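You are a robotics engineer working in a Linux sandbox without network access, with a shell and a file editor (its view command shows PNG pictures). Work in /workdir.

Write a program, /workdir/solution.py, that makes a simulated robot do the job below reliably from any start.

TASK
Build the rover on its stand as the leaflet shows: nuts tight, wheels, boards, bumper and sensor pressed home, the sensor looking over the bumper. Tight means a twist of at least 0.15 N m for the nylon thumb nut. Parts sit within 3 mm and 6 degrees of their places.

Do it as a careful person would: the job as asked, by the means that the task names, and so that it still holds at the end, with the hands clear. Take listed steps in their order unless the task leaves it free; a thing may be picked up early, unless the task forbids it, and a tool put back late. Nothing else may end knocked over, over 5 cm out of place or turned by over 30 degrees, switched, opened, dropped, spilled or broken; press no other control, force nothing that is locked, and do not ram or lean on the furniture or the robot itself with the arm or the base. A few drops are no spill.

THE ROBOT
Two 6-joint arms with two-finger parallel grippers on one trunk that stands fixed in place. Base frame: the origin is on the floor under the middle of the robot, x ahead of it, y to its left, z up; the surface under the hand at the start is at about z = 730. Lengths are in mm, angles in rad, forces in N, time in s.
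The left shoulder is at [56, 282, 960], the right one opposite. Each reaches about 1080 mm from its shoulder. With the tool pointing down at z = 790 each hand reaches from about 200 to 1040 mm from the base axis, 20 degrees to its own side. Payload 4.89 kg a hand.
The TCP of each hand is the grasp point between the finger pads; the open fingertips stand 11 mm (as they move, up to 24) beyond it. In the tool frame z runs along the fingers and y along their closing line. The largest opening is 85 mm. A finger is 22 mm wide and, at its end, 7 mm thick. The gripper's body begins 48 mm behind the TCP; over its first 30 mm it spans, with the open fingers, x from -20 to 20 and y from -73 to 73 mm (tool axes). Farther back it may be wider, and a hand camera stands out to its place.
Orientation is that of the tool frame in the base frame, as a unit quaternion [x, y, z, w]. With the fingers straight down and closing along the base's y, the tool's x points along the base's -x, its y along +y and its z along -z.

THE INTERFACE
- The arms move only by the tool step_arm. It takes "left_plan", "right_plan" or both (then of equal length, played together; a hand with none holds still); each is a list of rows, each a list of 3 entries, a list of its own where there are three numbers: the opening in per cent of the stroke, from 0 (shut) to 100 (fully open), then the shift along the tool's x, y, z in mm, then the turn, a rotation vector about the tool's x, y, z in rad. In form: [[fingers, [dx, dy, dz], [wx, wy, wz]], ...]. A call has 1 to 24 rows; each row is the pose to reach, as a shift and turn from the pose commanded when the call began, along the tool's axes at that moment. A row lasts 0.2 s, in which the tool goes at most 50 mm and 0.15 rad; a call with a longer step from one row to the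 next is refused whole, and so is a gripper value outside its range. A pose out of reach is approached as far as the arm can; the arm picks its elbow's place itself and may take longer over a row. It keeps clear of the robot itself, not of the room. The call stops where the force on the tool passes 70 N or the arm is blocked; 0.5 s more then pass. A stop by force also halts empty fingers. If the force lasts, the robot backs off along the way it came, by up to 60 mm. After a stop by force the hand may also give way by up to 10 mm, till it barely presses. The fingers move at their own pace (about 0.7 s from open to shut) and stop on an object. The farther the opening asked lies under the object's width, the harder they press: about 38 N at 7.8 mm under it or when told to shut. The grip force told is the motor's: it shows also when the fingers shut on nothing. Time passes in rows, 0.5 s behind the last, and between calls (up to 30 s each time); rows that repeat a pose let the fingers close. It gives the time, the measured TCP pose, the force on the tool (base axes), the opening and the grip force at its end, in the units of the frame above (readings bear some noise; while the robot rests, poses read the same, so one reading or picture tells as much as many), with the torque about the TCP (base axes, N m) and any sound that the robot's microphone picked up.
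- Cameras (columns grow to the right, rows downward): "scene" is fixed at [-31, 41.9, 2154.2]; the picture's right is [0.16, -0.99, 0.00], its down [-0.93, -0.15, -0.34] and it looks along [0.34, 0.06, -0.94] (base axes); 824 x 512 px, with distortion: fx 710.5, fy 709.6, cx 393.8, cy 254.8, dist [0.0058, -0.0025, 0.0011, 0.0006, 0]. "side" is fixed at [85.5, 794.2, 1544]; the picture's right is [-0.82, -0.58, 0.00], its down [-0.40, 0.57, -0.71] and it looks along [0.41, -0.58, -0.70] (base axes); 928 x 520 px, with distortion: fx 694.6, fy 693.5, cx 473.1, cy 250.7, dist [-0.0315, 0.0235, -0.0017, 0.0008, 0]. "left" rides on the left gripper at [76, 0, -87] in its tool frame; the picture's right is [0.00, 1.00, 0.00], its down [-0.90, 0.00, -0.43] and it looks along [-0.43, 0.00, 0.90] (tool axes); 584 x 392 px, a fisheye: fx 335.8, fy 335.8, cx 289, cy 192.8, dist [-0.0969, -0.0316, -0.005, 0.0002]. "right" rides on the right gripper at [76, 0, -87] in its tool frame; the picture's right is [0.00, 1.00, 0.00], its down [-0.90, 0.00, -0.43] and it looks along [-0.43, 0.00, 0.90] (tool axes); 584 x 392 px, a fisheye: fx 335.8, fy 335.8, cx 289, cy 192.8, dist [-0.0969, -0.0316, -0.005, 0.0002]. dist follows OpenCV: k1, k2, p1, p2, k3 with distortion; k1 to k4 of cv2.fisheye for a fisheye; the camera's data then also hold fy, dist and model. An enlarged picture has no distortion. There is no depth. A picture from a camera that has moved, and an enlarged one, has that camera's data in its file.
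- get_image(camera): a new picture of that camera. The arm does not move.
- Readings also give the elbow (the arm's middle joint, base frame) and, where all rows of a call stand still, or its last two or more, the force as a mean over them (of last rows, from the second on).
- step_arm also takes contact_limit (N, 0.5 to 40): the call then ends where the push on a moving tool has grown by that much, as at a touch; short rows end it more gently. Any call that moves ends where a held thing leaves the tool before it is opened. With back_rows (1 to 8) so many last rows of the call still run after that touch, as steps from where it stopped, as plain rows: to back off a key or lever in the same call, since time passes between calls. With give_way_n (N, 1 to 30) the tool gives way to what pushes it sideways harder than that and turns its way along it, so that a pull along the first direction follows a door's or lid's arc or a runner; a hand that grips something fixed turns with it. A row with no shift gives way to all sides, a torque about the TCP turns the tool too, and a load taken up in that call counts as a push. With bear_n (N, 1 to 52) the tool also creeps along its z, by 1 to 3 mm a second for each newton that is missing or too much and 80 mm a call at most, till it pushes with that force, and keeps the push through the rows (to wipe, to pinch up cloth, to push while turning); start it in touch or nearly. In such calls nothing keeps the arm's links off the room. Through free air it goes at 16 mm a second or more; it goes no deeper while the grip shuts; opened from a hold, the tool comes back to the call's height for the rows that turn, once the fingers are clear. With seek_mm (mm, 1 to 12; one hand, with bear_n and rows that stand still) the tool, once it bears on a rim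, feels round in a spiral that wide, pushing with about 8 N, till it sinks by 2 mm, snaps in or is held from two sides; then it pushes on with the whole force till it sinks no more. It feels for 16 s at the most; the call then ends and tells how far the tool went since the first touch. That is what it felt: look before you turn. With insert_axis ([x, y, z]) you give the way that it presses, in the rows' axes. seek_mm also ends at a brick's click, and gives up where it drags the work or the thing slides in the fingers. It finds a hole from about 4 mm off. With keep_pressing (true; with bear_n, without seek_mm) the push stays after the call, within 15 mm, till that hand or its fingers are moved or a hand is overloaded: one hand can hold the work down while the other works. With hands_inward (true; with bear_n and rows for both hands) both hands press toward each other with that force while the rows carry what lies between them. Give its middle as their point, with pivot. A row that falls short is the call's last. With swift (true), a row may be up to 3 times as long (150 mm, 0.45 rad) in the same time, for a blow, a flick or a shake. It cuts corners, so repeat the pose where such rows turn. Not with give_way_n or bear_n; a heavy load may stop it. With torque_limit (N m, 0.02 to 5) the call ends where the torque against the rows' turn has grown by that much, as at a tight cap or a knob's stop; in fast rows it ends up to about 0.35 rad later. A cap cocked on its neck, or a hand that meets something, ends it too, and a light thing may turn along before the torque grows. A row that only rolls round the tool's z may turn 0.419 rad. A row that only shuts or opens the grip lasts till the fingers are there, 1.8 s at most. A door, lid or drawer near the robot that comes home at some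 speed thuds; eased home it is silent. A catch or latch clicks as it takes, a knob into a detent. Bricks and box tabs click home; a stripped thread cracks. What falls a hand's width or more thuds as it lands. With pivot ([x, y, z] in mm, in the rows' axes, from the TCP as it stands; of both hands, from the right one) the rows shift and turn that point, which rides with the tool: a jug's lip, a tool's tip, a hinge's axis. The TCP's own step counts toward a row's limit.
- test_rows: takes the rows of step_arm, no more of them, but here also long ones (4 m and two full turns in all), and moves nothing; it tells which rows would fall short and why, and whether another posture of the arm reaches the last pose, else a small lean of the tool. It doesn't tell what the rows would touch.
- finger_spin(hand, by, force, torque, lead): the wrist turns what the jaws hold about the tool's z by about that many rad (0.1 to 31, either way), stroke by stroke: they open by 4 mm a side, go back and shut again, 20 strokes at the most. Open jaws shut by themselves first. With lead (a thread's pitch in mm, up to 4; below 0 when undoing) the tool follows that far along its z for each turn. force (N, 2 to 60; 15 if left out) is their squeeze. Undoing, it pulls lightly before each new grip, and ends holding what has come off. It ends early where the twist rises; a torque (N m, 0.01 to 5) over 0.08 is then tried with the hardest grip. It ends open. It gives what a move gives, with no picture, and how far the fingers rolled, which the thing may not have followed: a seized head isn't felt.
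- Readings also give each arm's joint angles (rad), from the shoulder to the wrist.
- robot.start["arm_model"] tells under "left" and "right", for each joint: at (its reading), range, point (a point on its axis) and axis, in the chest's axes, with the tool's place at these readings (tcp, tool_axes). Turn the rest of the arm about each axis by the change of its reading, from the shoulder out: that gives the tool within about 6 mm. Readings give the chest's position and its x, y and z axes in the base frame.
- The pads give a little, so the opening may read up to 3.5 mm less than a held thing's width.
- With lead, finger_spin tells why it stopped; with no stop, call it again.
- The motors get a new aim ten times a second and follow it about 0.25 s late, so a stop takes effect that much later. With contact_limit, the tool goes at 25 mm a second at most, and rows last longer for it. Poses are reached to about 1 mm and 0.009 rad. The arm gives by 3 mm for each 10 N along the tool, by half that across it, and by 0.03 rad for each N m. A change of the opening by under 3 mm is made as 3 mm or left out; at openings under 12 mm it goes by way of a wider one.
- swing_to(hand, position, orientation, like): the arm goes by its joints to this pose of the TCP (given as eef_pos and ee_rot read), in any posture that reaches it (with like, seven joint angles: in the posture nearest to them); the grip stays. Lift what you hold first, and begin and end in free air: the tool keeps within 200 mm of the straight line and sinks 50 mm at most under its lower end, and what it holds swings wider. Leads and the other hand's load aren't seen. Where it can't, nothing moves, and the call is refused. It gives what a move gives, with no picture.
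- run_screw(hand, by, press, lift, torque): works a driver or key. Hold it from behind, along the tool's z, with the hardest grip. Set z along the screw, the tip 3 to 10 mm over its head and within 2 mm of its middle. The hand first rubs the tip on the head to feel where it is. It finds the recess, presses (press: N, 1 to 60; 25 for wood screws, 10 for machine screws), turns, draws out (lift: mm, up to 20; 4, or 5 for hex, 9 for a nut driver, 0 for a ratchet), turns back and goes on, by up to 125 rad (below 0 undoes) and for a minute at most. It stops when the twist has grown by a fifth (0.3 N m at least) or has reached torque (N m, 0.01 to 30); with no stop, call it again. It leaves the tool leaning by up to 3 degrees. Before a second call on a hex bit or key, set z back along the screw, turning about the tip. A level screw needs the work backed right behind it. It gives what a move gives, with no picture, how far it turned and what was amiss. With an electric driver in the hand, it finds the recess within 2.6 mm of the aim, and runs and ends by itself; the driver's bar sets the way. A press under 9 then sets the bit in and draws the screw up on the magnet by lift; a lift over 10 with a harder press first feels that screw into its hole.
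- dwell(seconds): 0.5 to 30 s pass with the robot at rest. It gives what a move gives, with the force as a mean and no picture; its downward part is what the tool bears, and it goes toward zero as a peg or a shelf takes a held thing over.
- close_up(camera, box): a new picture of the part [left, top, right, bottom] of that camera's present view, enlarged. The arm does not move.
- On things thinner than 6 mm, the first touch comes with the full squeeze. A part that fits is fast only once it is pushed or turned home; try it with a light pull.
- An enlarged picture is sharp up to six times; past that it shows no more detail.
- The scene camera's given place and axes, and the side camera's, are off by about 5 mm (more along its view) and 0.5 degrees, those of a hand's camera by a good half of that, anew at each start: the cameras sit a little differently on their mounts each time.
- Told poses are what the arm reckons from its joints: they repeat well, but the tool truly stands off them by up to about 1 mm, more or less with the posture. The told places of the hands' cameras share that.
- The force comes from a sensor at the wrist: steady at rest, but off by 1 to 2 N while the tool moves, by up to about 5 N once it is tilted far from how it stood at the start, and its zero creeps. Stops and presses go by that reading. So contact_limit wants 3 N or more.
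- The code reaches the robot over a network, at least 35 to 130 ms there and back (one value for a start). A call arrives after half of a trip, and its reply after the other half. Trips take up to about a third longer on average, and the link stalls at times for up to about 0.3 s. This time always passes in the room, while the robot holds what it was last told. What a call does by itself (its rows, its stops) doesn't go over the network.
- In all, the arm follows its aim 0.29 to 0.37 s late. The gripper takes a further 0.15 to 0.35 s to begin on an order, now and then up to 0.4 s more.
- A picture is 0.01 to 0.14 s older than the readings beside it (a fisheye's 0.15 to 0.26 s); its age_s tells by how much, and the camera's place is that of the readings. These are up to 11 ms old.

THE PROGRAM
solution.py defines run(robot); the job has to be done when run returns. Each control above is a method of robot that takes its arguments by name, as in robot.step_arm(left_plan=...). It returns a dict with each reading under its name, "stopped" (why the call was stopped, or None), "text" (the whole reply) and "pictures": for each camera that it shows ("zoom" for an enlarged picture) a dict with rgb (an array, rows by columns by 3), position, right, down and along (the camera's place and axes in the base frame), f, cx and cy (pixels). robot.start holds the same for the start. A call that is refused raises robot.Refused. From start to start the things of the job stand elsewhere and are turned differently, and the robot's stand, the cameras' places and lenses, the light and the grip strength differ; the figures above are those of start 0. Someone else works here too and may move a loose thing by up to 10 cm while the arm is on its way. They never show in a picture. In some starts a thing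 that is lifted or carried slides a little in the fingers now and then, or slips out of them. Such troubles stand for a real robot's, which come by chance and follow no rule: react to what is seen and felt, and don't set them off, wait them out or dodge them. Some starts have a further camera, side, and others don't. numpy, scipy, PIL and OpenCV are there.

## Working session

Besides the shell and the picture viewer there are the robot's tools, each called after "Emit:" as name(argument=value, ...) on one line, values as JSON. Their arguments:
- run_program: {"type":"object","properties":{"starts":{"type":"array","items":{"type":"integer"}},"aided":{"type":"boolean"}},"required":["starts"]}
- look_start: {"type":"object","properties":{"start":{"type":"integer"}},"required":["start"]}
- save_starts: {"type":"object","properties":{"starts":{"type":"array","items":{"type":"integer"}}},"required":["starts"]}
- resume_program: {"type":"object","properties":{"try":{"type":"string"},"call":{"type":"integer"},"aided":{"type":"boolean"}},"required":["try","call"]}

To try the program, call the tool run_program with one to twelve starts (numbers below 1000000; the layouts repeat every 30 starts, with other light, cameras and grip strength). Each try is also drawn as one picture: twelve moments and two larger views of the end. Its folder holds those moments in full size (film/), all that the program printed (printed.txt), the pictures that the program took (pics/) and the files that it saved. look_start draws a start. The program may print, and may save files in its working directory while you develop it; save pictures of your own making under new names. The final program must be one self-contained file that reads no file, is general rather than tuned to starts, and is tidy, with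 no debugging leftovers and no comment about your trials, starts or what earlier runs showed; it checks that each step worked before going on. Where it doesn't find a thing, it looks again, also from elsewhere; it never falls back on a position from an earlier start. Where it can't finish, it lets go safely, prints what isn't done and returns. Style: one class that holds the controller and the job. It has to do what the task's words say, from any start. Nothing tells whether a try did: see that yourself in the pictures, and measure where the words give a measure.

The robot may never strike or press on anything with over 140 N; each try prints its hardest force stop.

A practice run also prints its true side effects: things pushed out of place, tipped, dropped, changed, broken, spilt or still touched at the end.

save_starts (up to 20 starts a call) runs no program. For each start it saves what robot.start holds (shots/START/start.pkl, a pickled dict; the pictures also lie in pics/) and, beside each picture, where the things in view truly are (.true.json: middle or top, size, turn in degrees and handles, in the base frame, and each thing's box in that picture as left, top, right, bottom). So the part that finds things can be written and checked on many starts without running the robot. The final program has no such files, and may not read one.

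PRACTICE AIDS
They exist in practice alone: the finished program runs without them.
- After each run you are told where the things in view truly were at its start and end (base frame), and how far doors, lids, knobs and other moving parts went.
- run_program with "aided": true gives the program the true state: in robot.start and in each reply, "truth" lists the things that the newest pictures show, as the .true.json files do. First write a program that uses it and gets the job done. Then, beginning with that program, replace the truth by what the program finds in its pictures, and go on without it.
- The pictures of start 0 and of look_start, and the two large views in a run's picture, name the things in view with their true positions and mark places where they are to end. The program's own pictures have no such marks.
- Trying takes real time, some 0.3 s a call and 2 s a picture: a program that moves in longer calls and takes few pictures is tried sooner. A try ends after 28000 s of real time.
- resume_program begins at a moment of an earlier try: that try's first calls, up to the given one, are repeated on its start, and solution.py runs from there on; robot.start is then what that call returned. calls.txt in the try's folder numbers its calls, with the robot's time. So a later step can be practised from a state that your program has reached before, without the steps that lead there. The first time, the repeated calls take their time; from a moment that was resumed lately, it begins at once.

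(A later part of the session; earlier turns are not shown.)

```bash
cd /workdir; cat src/l_job.py devtail.py x8.py xside.py
```

```text
    # ------------------------------------------------------------ the job

    def advance(self, spots):
        """One move toward filling one of these places: the part goes in, or is laid so that it can."""
        part = spots[0].part
        things = self.seek(part)
        if not things:
            return self.uncover(part)
        plan = self.plan(things, spots)
        thing = plan.thing if np.isfinite(plan.cost) else things[0]
        central = np.isfinite(plan.cost) and abs(middle_of(thing)[1] - self.bench[1, 3]) < 250
        self.inspect(thing, plan.hand if central else self.nearer_hand(middle_of(thing)))
        if not self.carry_out(self.plan([thing], spots)) and not self.free(thing):
            raise Trouble(f"there is no way to hold the {part.name}")

    def carry_out(self, plan):
        """Move a thing as planned; gives whether there was a way to."""
        if not np.isfinite(plan.cost):
            return False
        self.pick(plan)
        if plan.then:
            self.hand_over(plan.hand, plan.then)
            plan = plan.then
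        if plan.spot:
            self.insert(plan)
        else:
            self.set_down(plan.hand, plan.end, plan.end_room)
        return True

    def near_rover(self, thing, margin, shift=(0, 0, 0)):
        """Whether a loose thing on the mat comes this near to the rover, or would if the rover were shifted."""
        x, y, z = (place(inverse(self.chassis.pose) @ thing.pose, thing.part.body.hull) - shift).T
        return not thing.fitted and z.min() < -6 and np.any((np.abs(x - 8) < 107 + margin) & (np.abs(y) < 79 + margin))

    def free(self, thing):
        """Bring a thing that offers no proper hold into the open; gives whether there was a way."""
        if self.near_rover(thing, 18):
            self.make_room(thing.part, middle_of(thing))
            return True
        plan = self.pinching(thing)
        if np.isfinite(plan.cost):
            self.tumbled.add(thing.part.name)
            self.pick(plan)
            self.put_away(plan.hand)
        return np.isfinite(plan.cost)

    def uncover(self, part):
        """A part that shows nowhere may lie under the rover or lean on it: slide the stand off its place, or back."""
        self.searches += 1
        if self.searches > MOST_SEARCHES or self.last_trace is None:
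            raise GivingUp(f"the {part.name} is nowhere to be seen")
        away = self.chassis.pose[:3, 3] - self.bench[:3, 3]
        far = np.linalg.norm(away) > 15
        self.make_room(part, self.chassis.pose[:3, 3] + 120 * unit(away) if far else self.last_trace)

    def make_room(self, part, point):
        """Slide the stand away from a point where a part may lie against it; the part has to be found anew."""
        x, y, _ = place(inverse(self.chassis.pose), point)
        if abs(y) > 35 or abs(x - 8) < 100:
            self.shunt(-np.copysign(40, y) * EY)
        else:
            self.shunt((-22 if x > 0 else 40) * EX)
        for thing in self.loose(part):
            if np.linalg.norm(middle_of(thing) - point) < 5:
                self.forget(thing)
        self.lose(part, point)

    def shunt(self, by):
        """Slide the stand along one of its own axes with the shut fingertips, once its way is clear."""
        for thing in list(self.things):
            ahead = place(inverse(self.chassis.pose), middle_of(thing)) @ by > 0
            if ahead and self.knows(thing) and self.near_rover(thing, 12, by):
                self.lay_aside(thing)
        way, length = self.chassis.pose[:3, :3] @ unit(by), np.linalg.norm(by)
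        start = -unit(by) * (14 + np.max(-STAND.corners @ unit(by))) + EZ * (fingertip(0) - 7)
        tools = np.array([self.chassis.pose @ frame(start + aside * np.cross(EZ, unit(by)), turn(EZ, yaw) @ DOWN)
                          for aside in (0, -8, 8, -18, 18) for yaw in (0, 90, 180, 270)])
        hand = self.nearer_hand(tools[0, :3, 3])
        costs = (strain(hand.side, self.relief(), tools, np.zeros(len(tools)))[0] + np.arange(len(tools)) // 4
                 + np.abs(tools[:, :3, 0] @ way) / 2 + self.misgivings(hand.side, tools))
        if not np.isfinite(costs.min()):
            raise Trouble("there is no way to push the stand")
        tool, hand.fingers = tools[costs.argmin()], 0.0
        trace("SHUNT", by, hand.side, costs.argmin(), costs.min())  #dev
        self.failures.append((hand.side, tool))
        self.travel(hand, shifted(tool, 70 * EZ))
        self.move(hand, tool, stride=5, contact_limit=5)
        self.failures.pop()
        self.rover_in_doubt, hand.way_in = True, way
        self.move(hand, shifted(tool, (length + 8) * way), stride=4, contact_limit=30)
        trace("shunted", self.told[hand.side + "_ft_force"])  #dev
        self.shift_rover(shifted(self.landmark().pose, length * way))
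        self.withdraw(hand)
        self.find_rover(hand)

    def put_stand_back(self):
        for axis in (EX, EY):
            off = place(inverse(self.chassis.pose), self.bench[:3, 3]) @ axis
            if abs(off) > 15:
                self.shunt(off * axis)

    def in_the_way(self, thing, wanted):
        """Whether a loose thing lies on the rover or, when the wheels are wanted, would hinder or be hemmed in by them."""
        x, y, z = place(inverse(self.chassis.pose) @ thing.pose, thing.part.body.hull).T
        width = np.where(z > 13 - STAND_HEIGHT, 125, 92) if wanted is WHEEL and thing.part is not WHEEL else 70 * (z > -3)
        return not thing.fitted and not thing.stays and np.any((np.abs(x) < 115) & (np.abs(y) < width))

    def lay_aside(self, thing):
        """Put a thing on a free spot, as it lies or else upright; gives whether there was a way to."""
        self.inspect(thing, self.nearer_hand(middle_of(thing)))
        return (self.carry_out(self.laying(thing, [levelled(thing.part, thing.pose)[0][:3, :3]]))
                or self.carry_out(self.righting(thing)))

    def move_aside(self, thing):
        thing.stays = not self.lay_aside(thing) and not self.free(thing)

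    def recover(self):
        """After a trouble: both hands clear and empty, and the rover found again."""
        for hand in sorted(self.hands.values(), key=lambda hand: hand.load is None):
            self.settle(hand)
            if not self.holds(hand) and hand.way_in is None and 5 < self.opening(hand) and hand.fingers == 0:
                self.set_fingers(hand, self.opening(hand) + 2 * LEAST_GAP)
            if hand.aim[2, 3] < TABLE + 200:
                self.withdraw(hand)
        for hand in self.hands.values():
            if hand.load:
                self.put_away(hand)
        if self.steps and self.rover_in_doubt:
            self.find_rover(min(self.hands.values(), key=lambda hand: apart(hand.aim, self.bench)[0]))

    def attempt(self, action, *arguments):
        """Try one action, and clear up first if the last one went wrong; gives whether it worked."""
        try:
            if self.upset:
                self.recover()
                self.upset = False
            else:
                action(*arguments)
                return True
        except (Trouble, self.robot.Refused, ValueError, IndexError) as trouble:
            print(f"Trouble: {trouble}")
            trace("TROUBLE", trouble, "" if isinstance(trouble, Trouble) else traceback.format_exc())  #dev
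            self.upset, self.troubles = True, self.troubles + 1
            if self.troubles > MOST_TROUBLES:
                raise GivingUp("too much has gone wrong") from trouble
        return False

    def do_step(self, spots):
        """Fill all places of one step of the leaflet."""
        self.troubles = self.searches = 0
        for _ in range(8 * len(spots) + 3 * MOST_TROUBLES):
            if all(spot.done for spot in spots):
                return
            slack = [spot for spot in spots if spot.thing and not spot.done]
            hindering = [thing for thing in self.things if self.in_the_way(thing, spots[0].part)]
            self.lost = [(part, point) for part, point in self.lost if self.missing(part)]
            if self.lost:
                self.attempt(self.track_down)
            elif hindering:
                self.attempt(self.move_aside, hindering[0])
            elif slack:
                self.attempt(self.tighten, slack[0])
            else:
                self.attempt(self.advance, [spot for spot in spots if not spot.done])
            checkpoint(self, "move")  #dev
        raise GivingUp(f"the {spots[0].part.name} can't be brought into its place")

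    def reseat(self, stand):
        """Take the rover by its middle board, slide it between the fences of the stand and press it down."""
        thing = next(thing for thing in self.things if thing.part is CONTROLLER)
        takings = {side: self.holding(side, thing, [thing.pose]) for side in SIDES}
        plan = min((self.transfer(side, thing, taking, taking) for side, taking in takings.items()),
                   key=lambda plan: plan.cost)
        if not np.isfinite(plan.cost):
            raise Trouble("there is no way to hold the rover")
        hand, change = plan.hand, stand @ inverse(self.chassis.pose)
        self.approach(plan)
        self.take(plan)
        hand.load, self.rover_in_doubt, end = None, True, change @ hand.aim
        self.move(hand, shifted(end, EZ * (hand.aim[2, 3] - end[2, 3])), stride=1)
        self.press_home(hand, -EZ, (8,))
        self.set_fingers(hand, plan.width + 2 + 2 * LEAST_GAP)
        self.shift_rover(change @ self.landmark().pose)
        self.withdraw(hand)

    def look_over(self):
        """A last look at the rover from both sides; parts that don't show in their places count as not done."""
        views = []
        for hand in self.hands.values():
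            middle = place(self.chassis.pose, (0, 0, 25))
            self.go_to_see(hand, middle, (-0.35, 0.6 * SIDES[hand.side], 1), 270)
            views.append(self.look(hand, middle, 135))
        self.sight_rover(views)
        stand, share = self.sight_stand(views)
        trace("stand", share, show(self.chassis.pose, stand))  #dev
        if share > SEEN and np.any(apart(stand, self.chassis.pose) > np.array([2.2, 4])):
            self.reseat(stand)
            raise Trouble("the chassis lay askew on its stand")
        for spot in itertools.chain(*self.steps[2:]):
            thing, others = spot.thing, self.bodies(but=spot.thing)
            pose = fit(spot.part.body, thing.pose, views, (1.5, 1, 0.7), others, IN_PLACE)
            trace("last", spot.part.name, edge_share(spot.part.body, pose, views, others), show(thing.pose, pose))  #dev
            if edge_share(spot.part.body, pose, views, others) < 0.7 * SEEN:
                spot.done = False

    def finish(self):
        """Leave the table with empty hands."""
        self.troubles = 0
        while not self.attempt(lambda: [self.park(hand) for hand in self.hands.values()]):
            pass

    def build(self):
        try:
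            for stage in (self.locate, self.survey, self.take_stock):
                while not self.attempt(stage):
                    pass
            checkpoint(self, "survey")  #dev
            self.assemble()
        except GivingUp as reason:
            print(f"Stopped: {reason}")
        with contextlib.suppress(GivingUp):
            self.finish()
        undone = [spot.part.name for spot in itertools.chain(*self.steps) if not spot.done]
        print("The rover is built." if self.steps and not undone else f"Not done: {', '.join(undone) or 'everything'}")

    def assemble(self):
        for spots in self.steps:
            self.do_step(spots)
        for stage in (self.put_stand_back, self.look_over):
            while not self.attempt(stage):
                pass


def run(robot):
    RoverBuilder(robot).build()
# dev only
import pickle, os, time, sys, traceback
np.set_printoptions(precision=2, suppress=True, linewidth=220)
DEV = Record(b=None, calls=0, n=0, quiet=False, file=None, t0=time.time(), drop=None, rows=None)
def trace(*a):
    line = f"[{DEV.calls} {DEV.b.told['time_s'] if DEV.b else 0:.0f}] " + " ".join(f"{x:.2f}" if isinstance(x, (float, np.floating)) else str(x) for x in a)
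    if DEV.file is None: DEV.file = open('trace.txt', 'a') if DEV.b and DEV.b.robot else sys.stdout
    DEV.file.write(line + "\n"); DEV.file.flush()
def show(a, b): return step_between(a, b) * [1, 1, 1, 57.3, 57.3, 57.3]
PARTS = {p.name: p for p in LOOSE + [CHASSIS]}
class Pick(pickle.Pickler):
    def persistent_id(s, o):
        if isinstance(o, Record) and hasattr(o, 'body') and hasattr(o, 'holds'): return 'p' + o.name
class Unpick(pickle.Unpickler):
    def persistent_load(s, i): return PARTS[i[1:]]
class Counting:
    def __init__(s, robot): s.robot, s.start, s.Refused = robot, robot.start, robot.Refused
    def __getattr__(s, name):
        def call(**k):
            DEV.calls += 1
            r = getattr(s.robot, name)(**k)
            if name in ('finger_spin',) or r.get('heard', 'snap') != 'snap':
                trace(name, {a: v for a, v in k.items() if 'plan' not in a}, {a: v for a, v in r.items() if not any(x in a for x in ('pictures', 'text', 'eef_pos', 'ee_rot', 'joint', 'elbow', 'chest', 'time_s', 'ft_force', 'moment', 'opening', 'grip_force', 'mean force')) and v})
            return r
        return call
def checkpoint(b, tag):
    state = {k: v for k, v in b.__dict__.items() if k not in ('robot', 'maps', 'told', 'locate', 'survey', 'take_stock')}
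    state['told'] = {k: v for k, v in b.told.items() if k != 'pictures'}; state['calls'] = DEV.calls; state['n'] = DEV.n
    os.makedirs('ck', exist_ok=True)
    with open(f'ck/{DEV.calls:04d}.pkl', 'wb') as f: Pick(f).dump(state)
    trace('CHECKPOINT', tag, 'cpu', round(time.process_time()), 'wall', round(time.time() - DEV.t0))
def restore(robot, path):
    b = RoverBuilder.__new__(RoverBuilder); b.robot = Counting(robot) if robot else None; b.maps = {}
    b.__dict__.update(Unpick(open(path, 'rb')).load()); DEV.calls = b.calls; DEV.n = b.n; DEV.b = b
    return b
def fresh(robot):
    DEV.b = RoverBuilder(Counting(robot)); return DEV.b
_look = RoverBuilder.look
def look(self, hand, point, half):
    v = _look(self, hand, point, half); DEV.n += 1; os.makedirs('views', exist_ok=True); v.n = DEV.calls
    d = {k: x for k, x in v.__dict__.items() if k not in ('smooth', 'shades', 'own', 'rgb')}
    d.update(own2=[(self.opening(h), self.tool(h)) for h in self.hands.values()], jpg=cv2.imencode('.jpg', v.rgb, [1, 97, cv2.IMWRITE_JPEG_SAMPLING_FACTOR, cv2.IMWRITE_JPEG_SAMPLING_FACTOR_444])[1], opening=self.opening(hand), side=hand.side, things=self.things, load=hand.load, grip=hand.grip, bench=self.bench, why=sys._getframe(1).f_code.co_name)
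    with open(f'views/{DEV.calls:04d}.pkl', 'wb') as f: Pick(f).dump(d)
    return v
RoverBuilder.look = look
def load_view(path):
    v = Record(**Unpick(open(path, 'rb')).load()); v.rgb = cv2.imdecode(v.jpg, 1); v.smooth = cv2.GaussianBlur(v.rgb, (0, 0), 0.8).astype(np.float32)
    v.own = [(gripper(round(o)), t) for o, t in getattr(v, 'own2', [(v.opening, v.tool)])]; v.shades = shade_of(v); return v
def guarded(f):
    try: f()
    except Exception: print(traceback.format_exc()[-900:])
def run(robot):
    guarded(fresh(robot).build)
def resume(robot, path, edit=None):
    b = restore(robot, '/workdir/runs/' + path)
    if edit: edit(b)
    b.locate = b.survey = b.take_stock = lambda: None
    guarded(b.build)
_restore = restore
def restore(robot, path):
    b = _restore(robot, path)
    for s in itertools.chain(*b.steps):
        if not hasattr(s, 'done'): s.done = s.thing is not None
    for k, v in dict(failures=[], last_trace=None, searches=0).items(): b.__dict__.setdefault(k, v)
    return b
# dev: drop parts beside the rover
SD = Record(rng=np.random.default_rng(5), n={}, most={}, default=2)
_insert = RoverBuilder.insert
def insert(self, plan):
    hand, part = plan.hand, plan.thing.part
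    if SD.n.get(part.name, 0) >= SD.most.get(part.name, SD.default): return _insert(self, plan)
    SD.n[part.name] = SD.n.get(part.name, 0) + 1
    r = SD.rng
    x, y = (r.uniform(-70, 100), r.choice([-1, 1]) * r.uniform(52, 85)) if r.random() < 0.75 else (r.uniform(85, 120), r.uniform(-60, 60))
    tool = hand.aim.copy()
    tool = shifted(tool, place(self.chassis.pose, (x, y, 0)) - place(tool @ hand.grip, part.body.middle))
    tool = shifted(tool, EZ * (self.lift_needed(hand, tool[None]) + r.uniform(3, 20)))
    self.travel(hand, tool)
    hand.load = None; self.set_fingers(hand, hand.width + 20); self.ask("dwell", seconds=1.5)
    point = place(self.tool(hand) @ hand.grip, part.body.middle)
    trace("INJECTED", part.name, "from rover", place(inverse(self.chassis.pose), point))
    self.lose(part, point)
    raise Trouble(f"injected drop of the {part.name}")
RoverBuilder.insert = insert
def displace(self, by):
    thing = next(t for t in self.things if t.part is CONTROLLER)
    takings = {side: self.holding(side, thing, [thing.pose]) for side in SIDES}
    plan = min((self.transfer(side, thing, taking, taking) for side, taking in takings.items()), key=lambda plan: plan.cost)
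    hand = plan.hand; self.approach(plan); self.take(plan); hand.load = None
    self.move(hand, shifted(hand.aim, 10 * EZ), stride=2); self.move(hand, shifted(hand.aim, by), stride=2); self.move(hand, shifted(hand.aim, -6 * EZ), stride=1)
    self.set_fingers(hand, plan.width + 8); self.withdraw(hand); trace("DISPLACED", by)
_assemble, _seek = RoverBuilder.assemble, RoverBuilder.seek
def assemble(self):
    _assemble(self)
    checkpoint(self, "end")
    displace(self, np.array([0, 5., 0]))
    while not self.attempt(self.look_over): pass
def seek(self, part):
    if DEV.calls < 940: return []
    return _seek(self, part)
RoverBuilder.assemble, RoverBuilder.seek = assemble, seek
SD.n['controller'] = 2; SD.rng = np.random.default_rng(6)
def edit(b): b.last_trace = np.array([626., -56, 750]); b.false_leads = []
def run(robot): resume(robot, '027_start20/ck/0934.pkl', edit)
# dev: drop parts beside the rover
SD = Record(rng=np.random.default_rng(5), n={}, most={}, default=2)
_insert = RoverBuilder.insert
def insert(self, plan):
    hand, part = plan.hand, plan.thing.part
    if SD.n.get(part.name, 0) >= SD.most.get(part.name, SD.default): return _insert(self, plan)
    SD.n[part.name] = SD.n.get(part.name, 0) + 1
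    r = SD.rng
    x, y = (r.uniform(-70, 100), r.choice([-1, 1]) * r.uniform(52, 85)) if r.random() < 0.75 else (r.uniform(85, 120), r.uniform(-60, 60))
    tool = hand.aim.copy()
    tool = shifted(tool, place(self.chassis.pose, (x, y, 0)) - place(tool @ hand.grip, part.body.middle))
    tool = shifted(tool, EZ * (self.lift_needed(hand, tool[None]) + r.uniform(3, 20)))
    self.travel(hand, tool)
    hand.load = None; self.set_fingers(hand, hand.width + 20); self.ask("dwell", seconds=1.5)
    point = place(self.tool(hand) @ hand.grip, part.body.middle)
    trace("INJECTED", part.name, "from rover", place(inverse(self.chassis.pose), point))
    self.lose(part, point)
    raise Trouble(f"injected drop of the {part.name}")
RoverBuilder.insert = insert
def displace(self, by):
    thing = next(t for t in self.things if t.part is CONTROLLER)
    takings = {side: self.holding(side, thing, [thing.pose]) for side in SIDES}
    plan = min((self.transfer(side, thing, taking, taking) for side, taking in takings.items()), key=lambda plan: plan.cost)
    hand = plan.hand; self.approach(plan); self.take(plan); hand.load = None
    self.move(hand, shifted(hand.aim, 10 * EZ), stride=2); self.move(hand, shifted(hand.aim, by), stride=2); self.move(hand, shifted(hand.aim, -6 * EZ), stride=1)
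    self.set_fingers(hand, plan.width + 8); self.withdraw(hand); trace("DISPLACED", by)
```

```bash
cd /workdir; awk -F'[][ ]' '$2>=1570' runs/028_start20/trace.txt | cut -c1-230 | head -120
```

```text
[1570 3230] pressed 18  0.60 [-2.7  1.5 17.4]
[1571 3233] pressed 23 snap 1.50 [-3.5  0.7 23.2]
[1574 3238] STOP None [5.11 0.81]
[1574 3238] CHECKPOINT move cpu 209 wall 2292
[1579 3252] PLAN bumper right cost 3.25 w 10.20 room 4.00 at [576. -14. 752.] z [ 0.  0. -1.] tip [  0.  -22.   18.8] spot 2.00 [642. -42. 782.] [-0.  0. -1.]
[1582 3258] hover bumper 0.92 0.94 [-0.28  0.01  0.   -0.    0.   -0.1 ]
[1584 3263] gripped 10.00 10.20 32.30 [-0.9, 2.1, 1.5]
[1588 3271] INJECTED bumper from rover [ 95.65 -81.89  63.99]
[1588 3271] TROUBLE injected drop of the bumper 
[1588 3271] CHECKPOINT move cpu 215 wall 2324
[1591 3275] CHECKPOINT move cpu 215 wall 2326
[1595 3284] found bumper 0.80 [635.76  23.8  751.82] up [-0.  0. -1.]
[1595 3284] CHECKPOINT move cpu 216 wall 2334
[1604 3304] reconsider bumper [0.84 0.36 0.83 0.84 0.22 0.17 0.22 0.83 0.18] [ 308.  -63.  305.  308.  -52.  -72. -117.  305.  -64.] [ 0.01 -0.15  0.   -0.    0.   -0.08] tilt 180.00
[1604 3304] PLAN bumper left cost 13.86 w 10.20 room 1.00 at [636.  24. 752.] z [-0.58 -0.65 -0.5 ] tip [  0.   -37.13  12.34] pass
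[1608 3320] hover bumper 0.82 0.88 [-0.1  -0.1   0.    0.   -0.    0.06]
[1610 3325] gripped 10.00 10.20 32.90 [-0.3, 0.5, 0.5]
[1610 3325] draw [-5.66  5.66  2.  ]
[1617 3338] load 0.97 0 2 [ 0.14  0.24  0.09  0.11 -0.06 -0.22]
[1621 3346] offered 0.99 [-0.01 -0.68 -0.39  0.2   0.23 -0.16]
[1623 3351] gripped 10.00 10.20 33.30 [-1.0, -2.9, 0.9]
[1632 3371] load 0.98 0 2 [ 0.2  -0.26  0.1   0.01  0.06  0.07]
[1637 3381] CHECKPOINT move cpu 235 wall 2443
[1646 3394] reconsider bumper [0.8  0.36 0.8  0.8  0.8  0.74 0.8  0.79 0.68] [261.  40. 261. 261. 261. 230. 261. 255. 176.] [-0.05  0.16 -0.49  0.1  -0.05 -0.02] tilt 0.00
[1646 3394] PLAN bumper right cost 3.25 w 10.20 room 4.00 at [ 737. -215.  752.] z [ 0. -0. -1.] tip [  0.  -22.   18.8] spot 2.00 [642. -42. 782.] [-0.  0. -1.]
[1649 3402] hover bumper 0.83 0.94 [-0.09 -0.15  0.   -0.   -0.    0.02]
[1651 3407] gripped 0.00 10.20 24.00 [-3.5, 1.4, 6.8]
[1652 3409] TROUBLE the fingers didn't close on the bumper 
[1652 3409] CHECKPOINT move cpu 240 wall 2468
[1655 3413] CHECKPOINT move cpu 240 wall 2470
[1664 3426] reconsider bumper [0.81 0.36 0.81 0.81 0.81 0.81 0.81 0.77 0.68] [263.  47. 263. 263. 264. 264. 263. 246. 194.] [  0.23  -0.1   -0.    -0.     0.   179.61] tilt 0.00
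[1664 3426] PLAN bumper right cost 3.25 w 10.20 room 4.00 at [ 737. -215.  752.] z [ 0. -0. -1.] tip [  0.  -22.   18.8] spot 2.00 [642. -42. 782.] [-0.  0. -1.]
[1667 3434] hover bumper 0.82 0.89 [-0.09  0.13  0.    0.   -0.   -0.02]
[1669 3439] gripped 10.00 10.20 32.70 [-0.6, 2.4, 0.8]
[1670 3441] STOP stopped in row 4 (right hand): the held thing left the tool; the commanded pose is now the measured one [0.76 0.08]
[1671 3443] TROUBLE the bumper slipped out of the fingers 
[1671 3443] CHECKPOINT move cpu 245 wall 2496
[1674 3447] CHECKPOINT move cpu 245 wall 2498
[1677 3452] found bumper 0.85 [ 740.14 -215.78  758.09] up [-0.22  0.15  0.96]
[1677 3452] CHECKPOINT move cpu 245 wall 2502
[1686 3464] reconsider bumper [0.81 0.39 0.81 0.8  0.78 0.72 0.8  0.81] [262.  69. 262. 261. 246. 218. 261. 262.] [-3.84  2.33 -6.66  8.55 13.13  0.98] tilt 0.00
[1686 3464] PLAN bumper right cost 3.25 w 10.20 room 4.00 at [ 739. -215.  752.] z [ 0. -0. -1.] tip [  0.  -22.   18.8] spot 2.00 [642. -42. 782.] [-0.  0. -1.]
[1689 3472] hover bumper 0.81 0.85 [-0.12 -0.18  0.    0.   -0.    0.04]
[1691 3477] gripped 10.00 10.20 32.50 [-0.7, 1.6, 1.4]
[1697 3489] INJECTED bumper from rover [ 80.02 -54.31  79.06]
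[1697 3489] TROUBLE injected drop of the bumper 
[1697 3489] CHECKPOINT move cpu 250 wall 2539
[1700 3492] CHECKPOINT move cpu 250 wall 2541
[1704 3502] found bumper 0.85 [618.54  22.6  761.01] up [0.26 0.37 0.89]
[1704 3502] CHECKPOINT move cpu 250 wall 2549
[1713 3514] reconsider bumper [0.83 0.26 0.84 0.83 0.37 0.26 0.83 0.24 0.17] [ 279. -165.  284.  279.   26.  -17.  279.  -28.  -47.] [ -0.08  -0.16   0.93   3.54  81.09 160.43] tilt 26.97
[1713 3514] PLAN bumper left cost 0.51 w 10.20 room 4.00 at [618.  22. 762.] z [-0.01 -0.45 -0.89] tip [ 0.  -5.   5.3] shift 4.00 [616. 188. 741.] [ 0. -0. -1.]
[1717 3527] hover bumper 0.84 0.99 [ 0.03 -0.07  0.06 -0.05  0.03 -0.03]
[1719 3532] gripped 10.00 10.20 33.00 [0.7, 1.0, 0.7]
[1726 3546] load 0.94 0 2 [-0.99 -0.37 -0.04 -0.   -0.04 -0.18]
[1731 3556] CHECKPOINT move cpu 257 wall 2603
[1740 3573] reconsider bumper [0.83 0.29 0.83 0.83 0.56 0.14 0.82 0.13 0.15] [293.  -4. 292. 292. 143. -87. 291. -61. -70.] [-0.12  0.89  0.84 -0.09  0.22  0.1 ] tilt 0.09
[1740 3573] PLAN bumper left cost 3.26 w 10.20 room 4.00 at [616. 189. 754.] z [-0.  0. -1.] tip [  0.  -22.   18.8] spot 2.00 [642. -42. 782.] [-0.  0. -1.]
[1743 3582] hover bumper 0.83 0.97 [-0.02  0.08 -0.07  0.12  0.04  0.01]
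[1745 3588] gripped 0.00 10.20 25.00 [-0.9, -0.1, 3.9]
[1746 3589] TROUBLE the fingers didn't close on the bumper 
[1746 3589] CHECKPOINT move cpu 267 wall 2641
[1749 3593] CHECKPOINT move cpu 267 wall 2644
[1758 3608] reconsider bumper [0.78 0.3  0.78 0.3  0.78 0.15 0.78 0.14 0.14] [268.  -2. 267.   2. 268. -60. 269. -61. -81.] [  -0.05    0.12   -0.55   -0.34    0.23 -178.53] tilt 0.09
[1758 3608] PLAN bumper left cost 3.26 w 10.20 room 4.00 at [616. 189. 753.] z [-0.  0. -1.] tip [  0.  -22.   18.8] spot 2.00 [642. -42. 782.] [-0.  0. -1.]
[1761 3618] hover bumper 0.81 0.93 [ 0.07 -0.06 -1.2  -0.02 -0.08  0.  ]
[1763 3624] gripped 10.00 10.20 32.50 [-0.4, 0.3, 1.4]
[1769 3633] TROUBLE the load slipped out of the fingers 
[1769 3633] CHECKPOINT move cpu 277 wall 2688
[1771 3634] STOP stopped in row 1 (left hand): the held thing left the tool; the commanded pose is now the measured one [39.25  0.43]
[1771 3634] TROUBLE the left arm was stopped (stopped in row 1 (left hand): the held thing left the tool; the commanded pose is now the measured one) 
[1771 3634] CHECKPOINT move cpu 277 wall 2689
[1774 3638] CHECKPOINT move cpu 277 wall 2693
[1778 3647] found bumper 0.70 [635.34 -44.49 787.  ] up [-1.   -0.02 -0.01]
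[1778 3647] CHECKPOINT move cpu 280 wall 2702
[1787 3661] reconsider bumper [0.7  0.06 0.7  0.47 0.41 0.62 0.25 0.64 0.63] [ 271. -147.  270.  103.   56.  202.  -22.  220.  212.] [ 0.74 -0.06 -3.09 -0.2  -0.02 -0.06] tilt 89.86
[1787 3661] PLAN bumper right cost 1.11 w 66 room 2.00 at [635. -44. 787.] z [ 0.62 -0.17 -0.77] tip [-4.1  15.57 12.52] pinch
[1792 3680] hover bumper 0.66 0.70 [-0.23  0.01  0.38 -0.14  0.27 -0.01]
[1794 3685] STOP stopped in row 1 (right hand): the held thing left the tool; the commanded pose is now the measured one [6.9  1.22]
[1794 3685] gripped 0.00 66 26.70 [0.7, 4.3, 1.0]
[1795 3687] TROUBLE the fingers didn't close on the bumper 
[1795 3687] CHECKPOINT move cpu 290 wall 2742
[1798 3691] CHECKPOINT move cpu 290 wall 2744
[1801 3698] gone bumper 0.05
[1801 3698] found bumper 0.65 [647.95 -63.66 789.43] up [-0.95  0.02 -0.31]
[1801 3698] TROUBLE the bumper has been moved 
[1801 3698] CHECKPOINT move cpu 292 wall 2751
[1803 3702] CHECKPOINT move cpu 292 wall 2752
[1812 3712] reconsider bumper [0.65 0.07 0.64 0.39 0.23 0.28 0.39 0.3  0.15] [ 136. -117.  128.   21.  -31.   -6.   22.    0.  -61.] [ 0.42 -0.07 -2.35 -0.4  -2.7  -0.11] tilt 105.37
[1812 3712] PLAN bumper right cost 2.51 w 30 room 4.00 at [649. -64. 788.] z [ 0.69  0.09 -0.72] tip [1.79 1.36 0.2 ] pinch
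[1816 3724] hover bumper 0.67 0.85 [-0.13  0.05 -0.31  0.04 -0.6  -0.07]
[1818 3729] STOP stopped in row 1 (right hand): the held thing left the tool; the commanded pose is now the measured one [2.7  0.38]
[1818 3729] gripped 0.00 30 26.70 [0.0, 2.9, 1.9]
[1819 3731] TROUBLE the fingers didn't close on the bumper 
[1819 3731] CHECKPOINT move cpu 295 wall 2777
[1822 3735] CHECKPOINT move cpu 295 wall 2780
[1831 3749] reconsider bumper [0.26 0.03 0.25 0.35 0.35 0.16 0.28 0.69 0.12] [ -16. -125.  -22.   11.   21.  -55.   -4.  153.  -76.] [ 2.35  6.89 -0.96  0.47 -7.05  0.79] tilt 97.71
[1831 3749] PLAN bumper right cost 3.17 w 30 room 2.00 at [651. -57. 788.] z [ 0.69  0.09 -0.72] tip [0.55 1.47 0.24] pinch
[1834 3756] hover bumper 0.73 0.93 [ 0.04 -0.18 -0.02 -0.28  0.25 -0.15]
[1836 3761] gripped 0.00 30 26.70 [-5.4, 0.4, 4.9]
[1837 3763] TROUBLE the fingers didn't close on the bumper 
[1837 3763] CHECKPOINT move cpu 299 wall 2809
[1840 3767] CHECKPOINT move cpu 299 wall 2812
[1849 3778] reconsider bumper [0.67 0.01 0.65 0.39 0.52 0.39 0.13 0.25 0.44] [ 142. -122.  132.   41.   88.   18.  -53.  -20.   55.] [ 0.68  4.35 -2.07  0.63 -8.56  2.88] tilt 89.39
[1849 3778] PLAN bumper right cost 2.60 w 60 room 2.00 at [652. -52. 787.] z [ 0.64 -0.   -0.77] tip [-1.31 15.31  1.86] pinch
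[1852 3785] hover bumper 0.70 0.90 [ 0.22 -0.06 -0.17 -0.74 -2.97  0.15]
[1854 3791] STOP None [6.97 0.39]
[1854 3791] gripped 0.00 60 23.20 [-12.3, 3.1, 14.9]
[1855 3794] TROUBLE the fingers didn't close on the bumper 
[1855 3794] CHECKPOINT move cpu 302 wall 2845
[1858 3798] STOP None [7.68 0.  ]
[1858 3798] CHECKPOINT move cpu 302 wall 2848
[1867 3809] reconsider bumper [0.48 0.04 0.46 0.33 0.1  0.08 0.42 0.07 0.07] [  76.  -78.   68.    8.  -61. -102.   26.  -91.  -97.] [ 0.61  3.2   2.49  5.51  5.78 -5.27] tilt 91.99
[1867 3809] PLAN bumper right cost 3.65 w 54 room 1.00 at [653. -50. 789.] z [ 0.64 -0.26 -0.72] tip [ 2.2  17.59  6.07] pinch
[1871 3818] hover bumper 0.39 0.37 [ 0.05  2.06 -0.44 -2.46 -0.88 -0.38]
[1873 3824] STOP stopped in row 1 (right hand): the held thing left the tool; the commanded pose is now the measured one [4.36 0.3 ]
[1873 3824] gripped 0.00 54 22.90 [-1.1, 5.4, 2.0]
[1874 3826] TROUBLE the fingers didn't close on the bumper 
[1874 3826] CHECKPOINT move cpu 305 wall 2885
[1877 3830] CHECKPOINT move cpu 305 wall 2891
```

```bash
cd /workdir; for r in 018_start16 018_start17 018_start18 018_start19 019_start20 019_start21 019_start22 019_start23 023_start24 023_start25 023_start26 023_start27 025_start28 025_start29 025_start30 025_start31; do echo == $r; grep -A2 "PLAN bumper" runs/$r/trace.txt | grep -v "^--" | cut -c1-200 | head -6; done
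```

```text
== 018_start16
[1266 3829] PLAN bumper left cost 3.25 w 10.20 rooms 4.00 2.00 spot [640.24 -20.99 782.63] z [-0.  0. -1.] [ 0.  0. -1.] tip [  0.  -22.   18.8]
[1269 3838] hover bumper 0.80 0.92 [-0.03 -0.02  0.    0.   -0.   -0.03]
[1271 3843] gripped 10.00 10.20 28.60 [0.7, 1.4, 3.2]
== 018_start17
== 018_start18
== 018_start19
== 019_start20
== 019_start21
[1391 3062] PLAN bumper left cost 3.62 w 12.00 rooms 4.00 4.00 shift [574.52  91.77 745.11] z [-0.2  -0.46 -0.87] [-0.28 -0.74 -0.61] tip [ -1.05 -26.01  15.3 ]
[1394 3074] hover bumper 0.81 1.00 [ 0.02 -0.48  0.49  0.38  0.16 -0.01]
[1396 3079] gripped 12.00 12.00 36.90 [-1.4, -0.4, -0.5]
[1419 3124] PLAN bumper left cost 3.62 w 12.00 rooms 4.00 4.00 shift [574.52  91.77 745.11] z [ 0.25 -0.43 -0.87] [-0.28 -0.74 -0.61] tip [ -1.05 -26.01  15.3 ]
[1422 3139] hover bumper 0.75 0.90 [ 0.09 -0.09  0.23 -0.3   0.34 -0.01]
[1424 3144] gripped 12.00 12.00 37.10 [-2.2, 0.4, -2.5]
== 019_start22
== 019_start23
== 023_start24
== 023_start25
== 023_start26
== 023_start27
== 025_start28
== 025_start29
== 025_start30
== 025_start31
[1077 2320] PLAN bumper right cost 3.60 w 10.20 rooms 2.00 2.00 spot [535.19 -54.24 787.15] z [-0.  0. -1.] [-0.01 -0.   -1.  ] tip [  0.  -22.   18.8]
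[1081 2329] hover bumper 0.92 0.94 [ 0.11  0.79  0.   -0.   -0.   -0.06]
[1083 2334] gripped 9.90 10.20 38.00 [-0.5, 0.1, 1.1]
[1105 2374] PLAN bumper left cost 13.78 w 12.00 rooms 4.00 1 pass [ 600.    0. 1020.] z [ 0.09 -0.49 -0.87] [ 0.56 -0.58 -0.59] tip [ 1.05 26.01 15.3 ]
[1110 2391] hover bumper 0.84 0.92 [ 0.1  -0.12 -0.   -0.    0.   -0.01]
[1112 2396] gripped 12.10 12.00 37.10 [1.8, 0.2, 0.2]
```

```bash
cd /workdir; for r in runs/018_* runs/019_* runs/02[0-8]_*; do echo "== $r: $(grep -c TROUBLE $r/trace.txt) troubles, $(grep -c INJECTED $r/trace.txt) inj; $(tail -n 2 $r/printed.txt | tr '\n' '|' | cut -c1-150)"; done
```

```text
== runs/018_start16: 10 troubles, 0 inj; Trouble: the nut doesn't come tight|The rover is built.|
== runs/018_start17: 22 troubles, 0 inj; Trouble: the right arm was stopped (stopped in row 4 (right hand): the force on the tool changed by as much as was asked; the commanded pose now lies 
== runs/018_start18: 24 troubles, 0 inj; Trouble: there is no place to put the nut down|Not done: nut, controller, receiver, motor driver, servo, sensor, bumper|
== runs/018_start19: 22 troubles, 0 inj; Trouble: there is no place to put the nut down|Not done: nut, nut, controller, receiver, motor driver, servo, sensor, bumper|
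== runs/019_start20: 11 troubles, 0 inj; Stopped: too much has gone wrong|Not done: nut, nut, controller, receiver, motor driver, servo, sensor, bumper|
== runs/019_start21: 28 troubles, 7 inj; Stopped: too much has gone wrong|Not done: bumper|
== runs/019_start22: 14 troubles, 2 inj; Stopped: too much has gone wrong|Not done: motor driver, servo, sensor, bumper|
== runs/019_start23: 12 troubles, 1 inj; Stopped: too much has gone wrong|Not done: motor, motor, motor, wheel, wheel, wheel, wheel, deck, nut, nut, controller, receiver, motor driver, servo,
== runs/020_start20: 0 troubles, 0 inj; Stopped: experiment|Not done: nut, nut, controller, receiver, motor driver, servo, sensor, bumper|
== runs/021_start20: 0 troubles, 0 inj; Stopped: experiment|Not done: nut, nut, controller, receiver, motor driver, servo, sensor, bumper|
== runs/022_start20: 0 troubles, 0 inj; The rover is built.|
== runs/023_start24: 19 troubles, 5 inj; Stopped: too much has gone wrong|Not done: nut, nut, controller, receiver, motor driver, servo, sensor, bumper|
== runs/023_start25: 19 troubles, 4 inj; Stopped: too much has gone wrong|Not done: nut, nut, controller, receiver, motor driver, servo, sensor, bumper|
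== runs/023_start26: 16 troubles, 2 inj; Stopped: too much has gone wrong|Not done: nut, nut, controller, receiver, motor driver, servo, sensor, bumper|
== runs/023_start27: 17 troubles, 2 inj; Stopped: too much has gone wrong|Not done: nut, nut, controller, receiver, motor driver, servo, sensor, bumper|
== runs/024_start20: 2 troubles, 0 inj; Trouble: the nut has been moved|The rover is built.|
== runs/025_start28: 17 troubles, 0 inj; Stopped: too much has gone wrong|Not done: nut, controller, receiver, motor driver, servo, sensor, bumper|
== runs/025_start29: 4 troubles, 1 inj; Stopped: the controller is nowhere to be seen|Not done: controller, receiver, motor driver, servo, sensor, bumper|
== runs/025_start30: 20 troubles, 4 inj; Stopped: too much has gone wrong|Not done: servo, sensor, bumper|
== runs/025_start31: 22 troubles, 4 inj; Stopped: too much has gone wrong|Not done: bumper|
== runs/026_start20: 0 troubles, 0 inj; ValueError: min() iterable argument is empty||
== runs/027_start20: 10 troubles, 3 inj; Stopped: the controller is nowhere to be seen|Not done: controller, receiver, motor driver, servo, sensor, bumper|
== runs/028_start20: 28 troubles, 10 inj; Stopped: too much has gone wrong|Not done: bumper|
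```

```bash
cd /workdir; cat src/c_edges.py | head -200
```

```text
# ---------------------------------------------------------------- fitting solids to pictures

def project(view, points):
    local = place(inverse(view.pose), points)
    return local[..., :2] / np.maximum(local[..., 2:], 1e-3) * view.f + view.centre


def in_view(view, points, margin=4):
    pixels = project(view, points)
    return np.all((pixels > margin) & (pixels < np.array(view.rgb.shape[1::-1]) - 1 - margin), -1)


def hidden(view, points, others):
    """Which points the other bodies, given with their poses, hide from the camera."""
    eye, lost = view.pose[:3, 3], np.zeros(len(points), bool)
    rays = points - eye
    for body, pose in others:
        towards = place(pose, body.middle) - eye
        along = np.clip(rays @ towards / np.sum(rays * rays, 1), 0, 1)
        near = ~lost & (np.linalg.norm(rays * along[:, None] - towards, axis=1) < body.radius)
        if near.any():
            back = inverse(pose)
            lost[near] = cast(body, place(back, eye), place(back, points[near]))[0] < 0.995
    return lost


def facing_edges(body, eye, index):
    """Which of these edge points show from a place in the body's own frame."""
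    facing = body.normals @ eye > body.offsets
    a, b = facing[body.face_a[index]], facing[body.face_b[index]]
    index = index[(a != b) | (a & body.sharp[index])]
    if len(index):
        points = body.points[index]
        index = index[(1 - cast(body, eye, points)[0]) * np.linalg.norm(points - eye, axis=1) < 0.5]
    return index


def seen_edges(body, pose, view, others=()):
    """Indices of the body's edge points that the picture should show."""
    framed = np.flatnonzero(in_view(view, place(pose, body.points)))
    index = facing_edges(body, place(inverse(pose), view.pose[:3, 3]), framed)
    return index[~hidden(view, place(pose, body.points[index]), list(others) + view.own)]


def sample(image, pixels):
    pixels = pixels.astype(np.float32)
    return cv2.remap(image, pixels[..., 0], pixels[..., 1], cv2.INTER_LINEAR, borderMode=cv2.BORDER_REPLICATE)


def match_edges(view, points, tangents, reach):
    """Seek an edge of the picture across each edge point, about `reach` mm to either side.

    Gives the direction of search in space, how far along it the edge lies (mm), and its clearness (0 to 1).
    """
    eye = view.pose[:3, 3]
    across = np.cross(tangents, points - eye)
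    across /= np.linalg.norm(across, axis=1, keepdims=True) + 1e-9
    pixels = project(view, points)
    along = project(view, points + 0.1 * tangents) - pixels
    along /= np.linalg.norm(along, axis=1, keepdims=True) + 1e-9
    normal = along[:, ::-1] * [-1, 1]
    per_mm = np.sum((project(view, points + 0.1 * across) - pixels) * normal, 1) / 0.1
    scale = np.median(np.abs(per_mm))
    stride = max(1.0, 0.2 * scale, reach * scale / 10)
    count = int(np.ceil(2.5 * reach * scale / stride)) + 3
    steps = np.arange(-count, count + 1) * stride
    line = pixels[:, None] + normal[:, None] * steps[:, None]
    strips = [sample(view.smooth, line + k * stride * along[:, None]) for k in (-3, -1, 1, 3)]
    profile = np.mean(strips, 0)
    change = profile[:, 2:] - profile[:, :-2]
    level = cv2.blur(profile, (9, 1))[:, 1:-1] + 20
    bright = np.sum(change * level, 2, keepdims=True) / np.sum(level * level, 2, keepdims=True)
    tint = np.linalg.norm(change - bright * level, axis=2) / level.mean(2)
    strength = np.hypot(bright[..., 0], 1.5 * tint)
    middle = strength[:, 1:-1]
    peaks = np.where((middle >= strength[:, 2:]) & (middle > strength[:, :-2]), middle, 0)
    clear = peaks ** 2 / (peaks ** 2 + 0.07 ** 2)
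    near = np.exp(-0.5 * (steps[2:-2] / (reach * np.abs(per_mm[:, None]) + 1)) ** 2)
    best = np.argmax(clear * peaks ** 0.3 * near, 1)
    rows = np.arange(len(points))
    before, at, after = (strength[rows, best + k] for k in range(3))
    between = np.clip(0.5 * (before - after) / np.minimum(before - 2 * at + after, -1e-6), -0.5, 0.5)
    found = steps[best + 2] + between * stride

    # An edge of the picture belongs to the nearest edge of the solid that runs its way.
    spot = pixels + normal * found[:, None]
    rivals = cKDTree(pixels).query(spot, k=list(range(1, min(5, len(points)) + 1)))[1]
    away = np.abs(np.sum((spot[:, None] - pixels[rivals]) * normal[rivals], 2))
    parallel = np.abs(np.sum(along[rivals] * along[:, None], 2)) > 0.95
    taken = np.any(parallel & (away < np.abs(found[:, None]) - 1.0), 1)
    return across, found / per_mm, clear[rows, best] * ~taken


EDGE_NOISE = 1.0

# How far a pose may stray from what is expected, along (mm) and about (rad) three axes.
FREE = (1e3,) * 6
LEVEL = (1e3, 1e3, 1e3, 1e-5, 1e-5, 1e3)
RESTING = (1e3, 1e3, 1e-3, 1e-5, 1e-5, 1e3)
LYING = (30, 30, 3, 0.1, 0.1, 1)
ROUGHLY = (3, 3, 3, 0.1, 0.1, 0.1)
IN_PLACE = (0.15, 0.15, 0.1, 0.002, 0.002, 0.004)
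ON_STUD = (0.1, 0.1, 5, 0.001, 0.001, 0.001)
HELD_FAST = (1, 1, 0.3, 0.004, 0.004, 0.01)
HELD_LOOSELY = (3, 1, 3, 0.01, 0.2, 0.01)
HANDED = (1, 1, 1, 0.01, 0.01, 0.01)
ON_STAND = (3, 3, 0.5, 0.001, 0.001, 0.01)
ON_ROVER = (0.4, 0.4, 0.05, 0.005, 0.005, 0.005)


def edge_rows(body, pose, view, index, reach):
    """Least-squares rows that move a body onto its edges in one picture: points, directions, gaps, weights."""
    points = place(pose, body.points[index])
    across, gap, clear = match_edges(view, points, body.tangents[index] @ pose[:3, :3].T, reach)
    return points, across, gap, clear * body.stretch[index] / (1 + (gap / (0.8 * reach)) ** 2)


def fit(body, pose, views, reaches, others=(), spread=FREE, prior=None, axes=np.eye(3)):
    """Refine a body's pose on its edges. Along and about each of the axes it stays within about `spread` of `prior`."""
    pivot = frame(body.middle)
    prior = (pose if prior is None else prior) @ pivot
    basis = np.kron(np.eye(2), axes)
    stiffness = basis @ np.diag((EDGE_NOISE / np.asarray(spread, float)) ** 2) @ basis.T
    for reach in reaches:
        middle = pose @ pivot
        normal, right = stiffness + np.diag([0.3, 0.3, 0.3, 30, 30, 30]), stiffness @ step_between(middle, prior)
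        for view in views:
            index = seen_edges(body, pose, view, others)
            if len(index) > 5:
                points, across, gap, weight = edge_rows(body, pose, view, index, reach)
                rows = np.c_[across, np.cross(points - middle[:3, 3], across)]
                normal += rows.T @ (rows * weight[:, None])
                right += rows.T @ (weight * gap)
        pose = nudged(middle, np.linalg.solve(normal, right)) @ inverse(pivot)
    return pose


def boldness(body, eye, index):
    """The length that edge points show, less where the same paint lies on both sides."""
    points = body.points[index]
    across = np.cross(body.tangents[index], points - eye) / np.linalg.norm(points - eye, axis=1, keepdims=True)
    length = np.linalg.norm(across, axis=1)
    aside = 0.6 * across / (length[:, None] + 1e-9)
    reach, owner = cast(body, eye, np.vstack([points + aside, points - aside]))
    one, other = np.where(np.isfinite(reach), body.colours[owner], "").reshape(2, -1)
    return body.stretch[index] * length * np.where(one == other, 0.25, 1.0)


def edge_lengths(body, pose, views, others=(), within=0.6):
    """What length of a body's edges the pictures bear out, and what length they should show."""
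    good, total = 0.0, 1e-6
    for view in views:
        index = seen_edges(body, pose, view, others)
        if len(index) > 5:
            _, gap, clear = match_edges(view, place(pose, body.points[index]),
                                        body.tangents[index] @ pose[:3, :3].T, 1.5 * within)
            weight = boldness(body, place(inverse(pose), view.pose[:3, 3]), index)
            good += np.sum(weight * np.clip(1.6 * clear - 0.4, 0, 1) * np.exp(-0.5 * (gap / within) ** 2))
            total += weight.sum()
    return good, total


def edge_share(body, pose, views, others=(), within=0.6):
    """The share of a body's visible edges that the pictures bear out."""
    return np.divide(*edge_lengths(body, pose, views, others, within))


def hand_eye(tools, sightings, weights, height=None):
    """The camera's error in the tool frame, and the one level pose, that best explain these sightings of a body."""
    def unpack(x):
        return nudged(np.eye(4), x[:6]), frame(x[6:9], turn(EZ, x[9]))

    def misfit(x):
        eye, pose = unpack(x)
        steps = [weight * step_between(pose, tool @ eye @ inverse(tool) @ seen)
                 for tool, seen, weight in zip(tools, sightings, weights)]
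        return np.r_[(steps / np.repeat([0.3, 0.002], 3)).ravel(), x[:6] / np.repeat([4, 0.01], 3),
                     0 if height is None else 50 * (x[8] - height)]

    first = sightings[np.argmax(weights)]
    start = np.r_[np.zeros(6), first[:3, 3], np.degrees(np.arctan2(first[1, 0], first[0, 0]))]
    return unpack(least_squares(misfit, start, loss="soft_l1", x_scale="jac").x)
```

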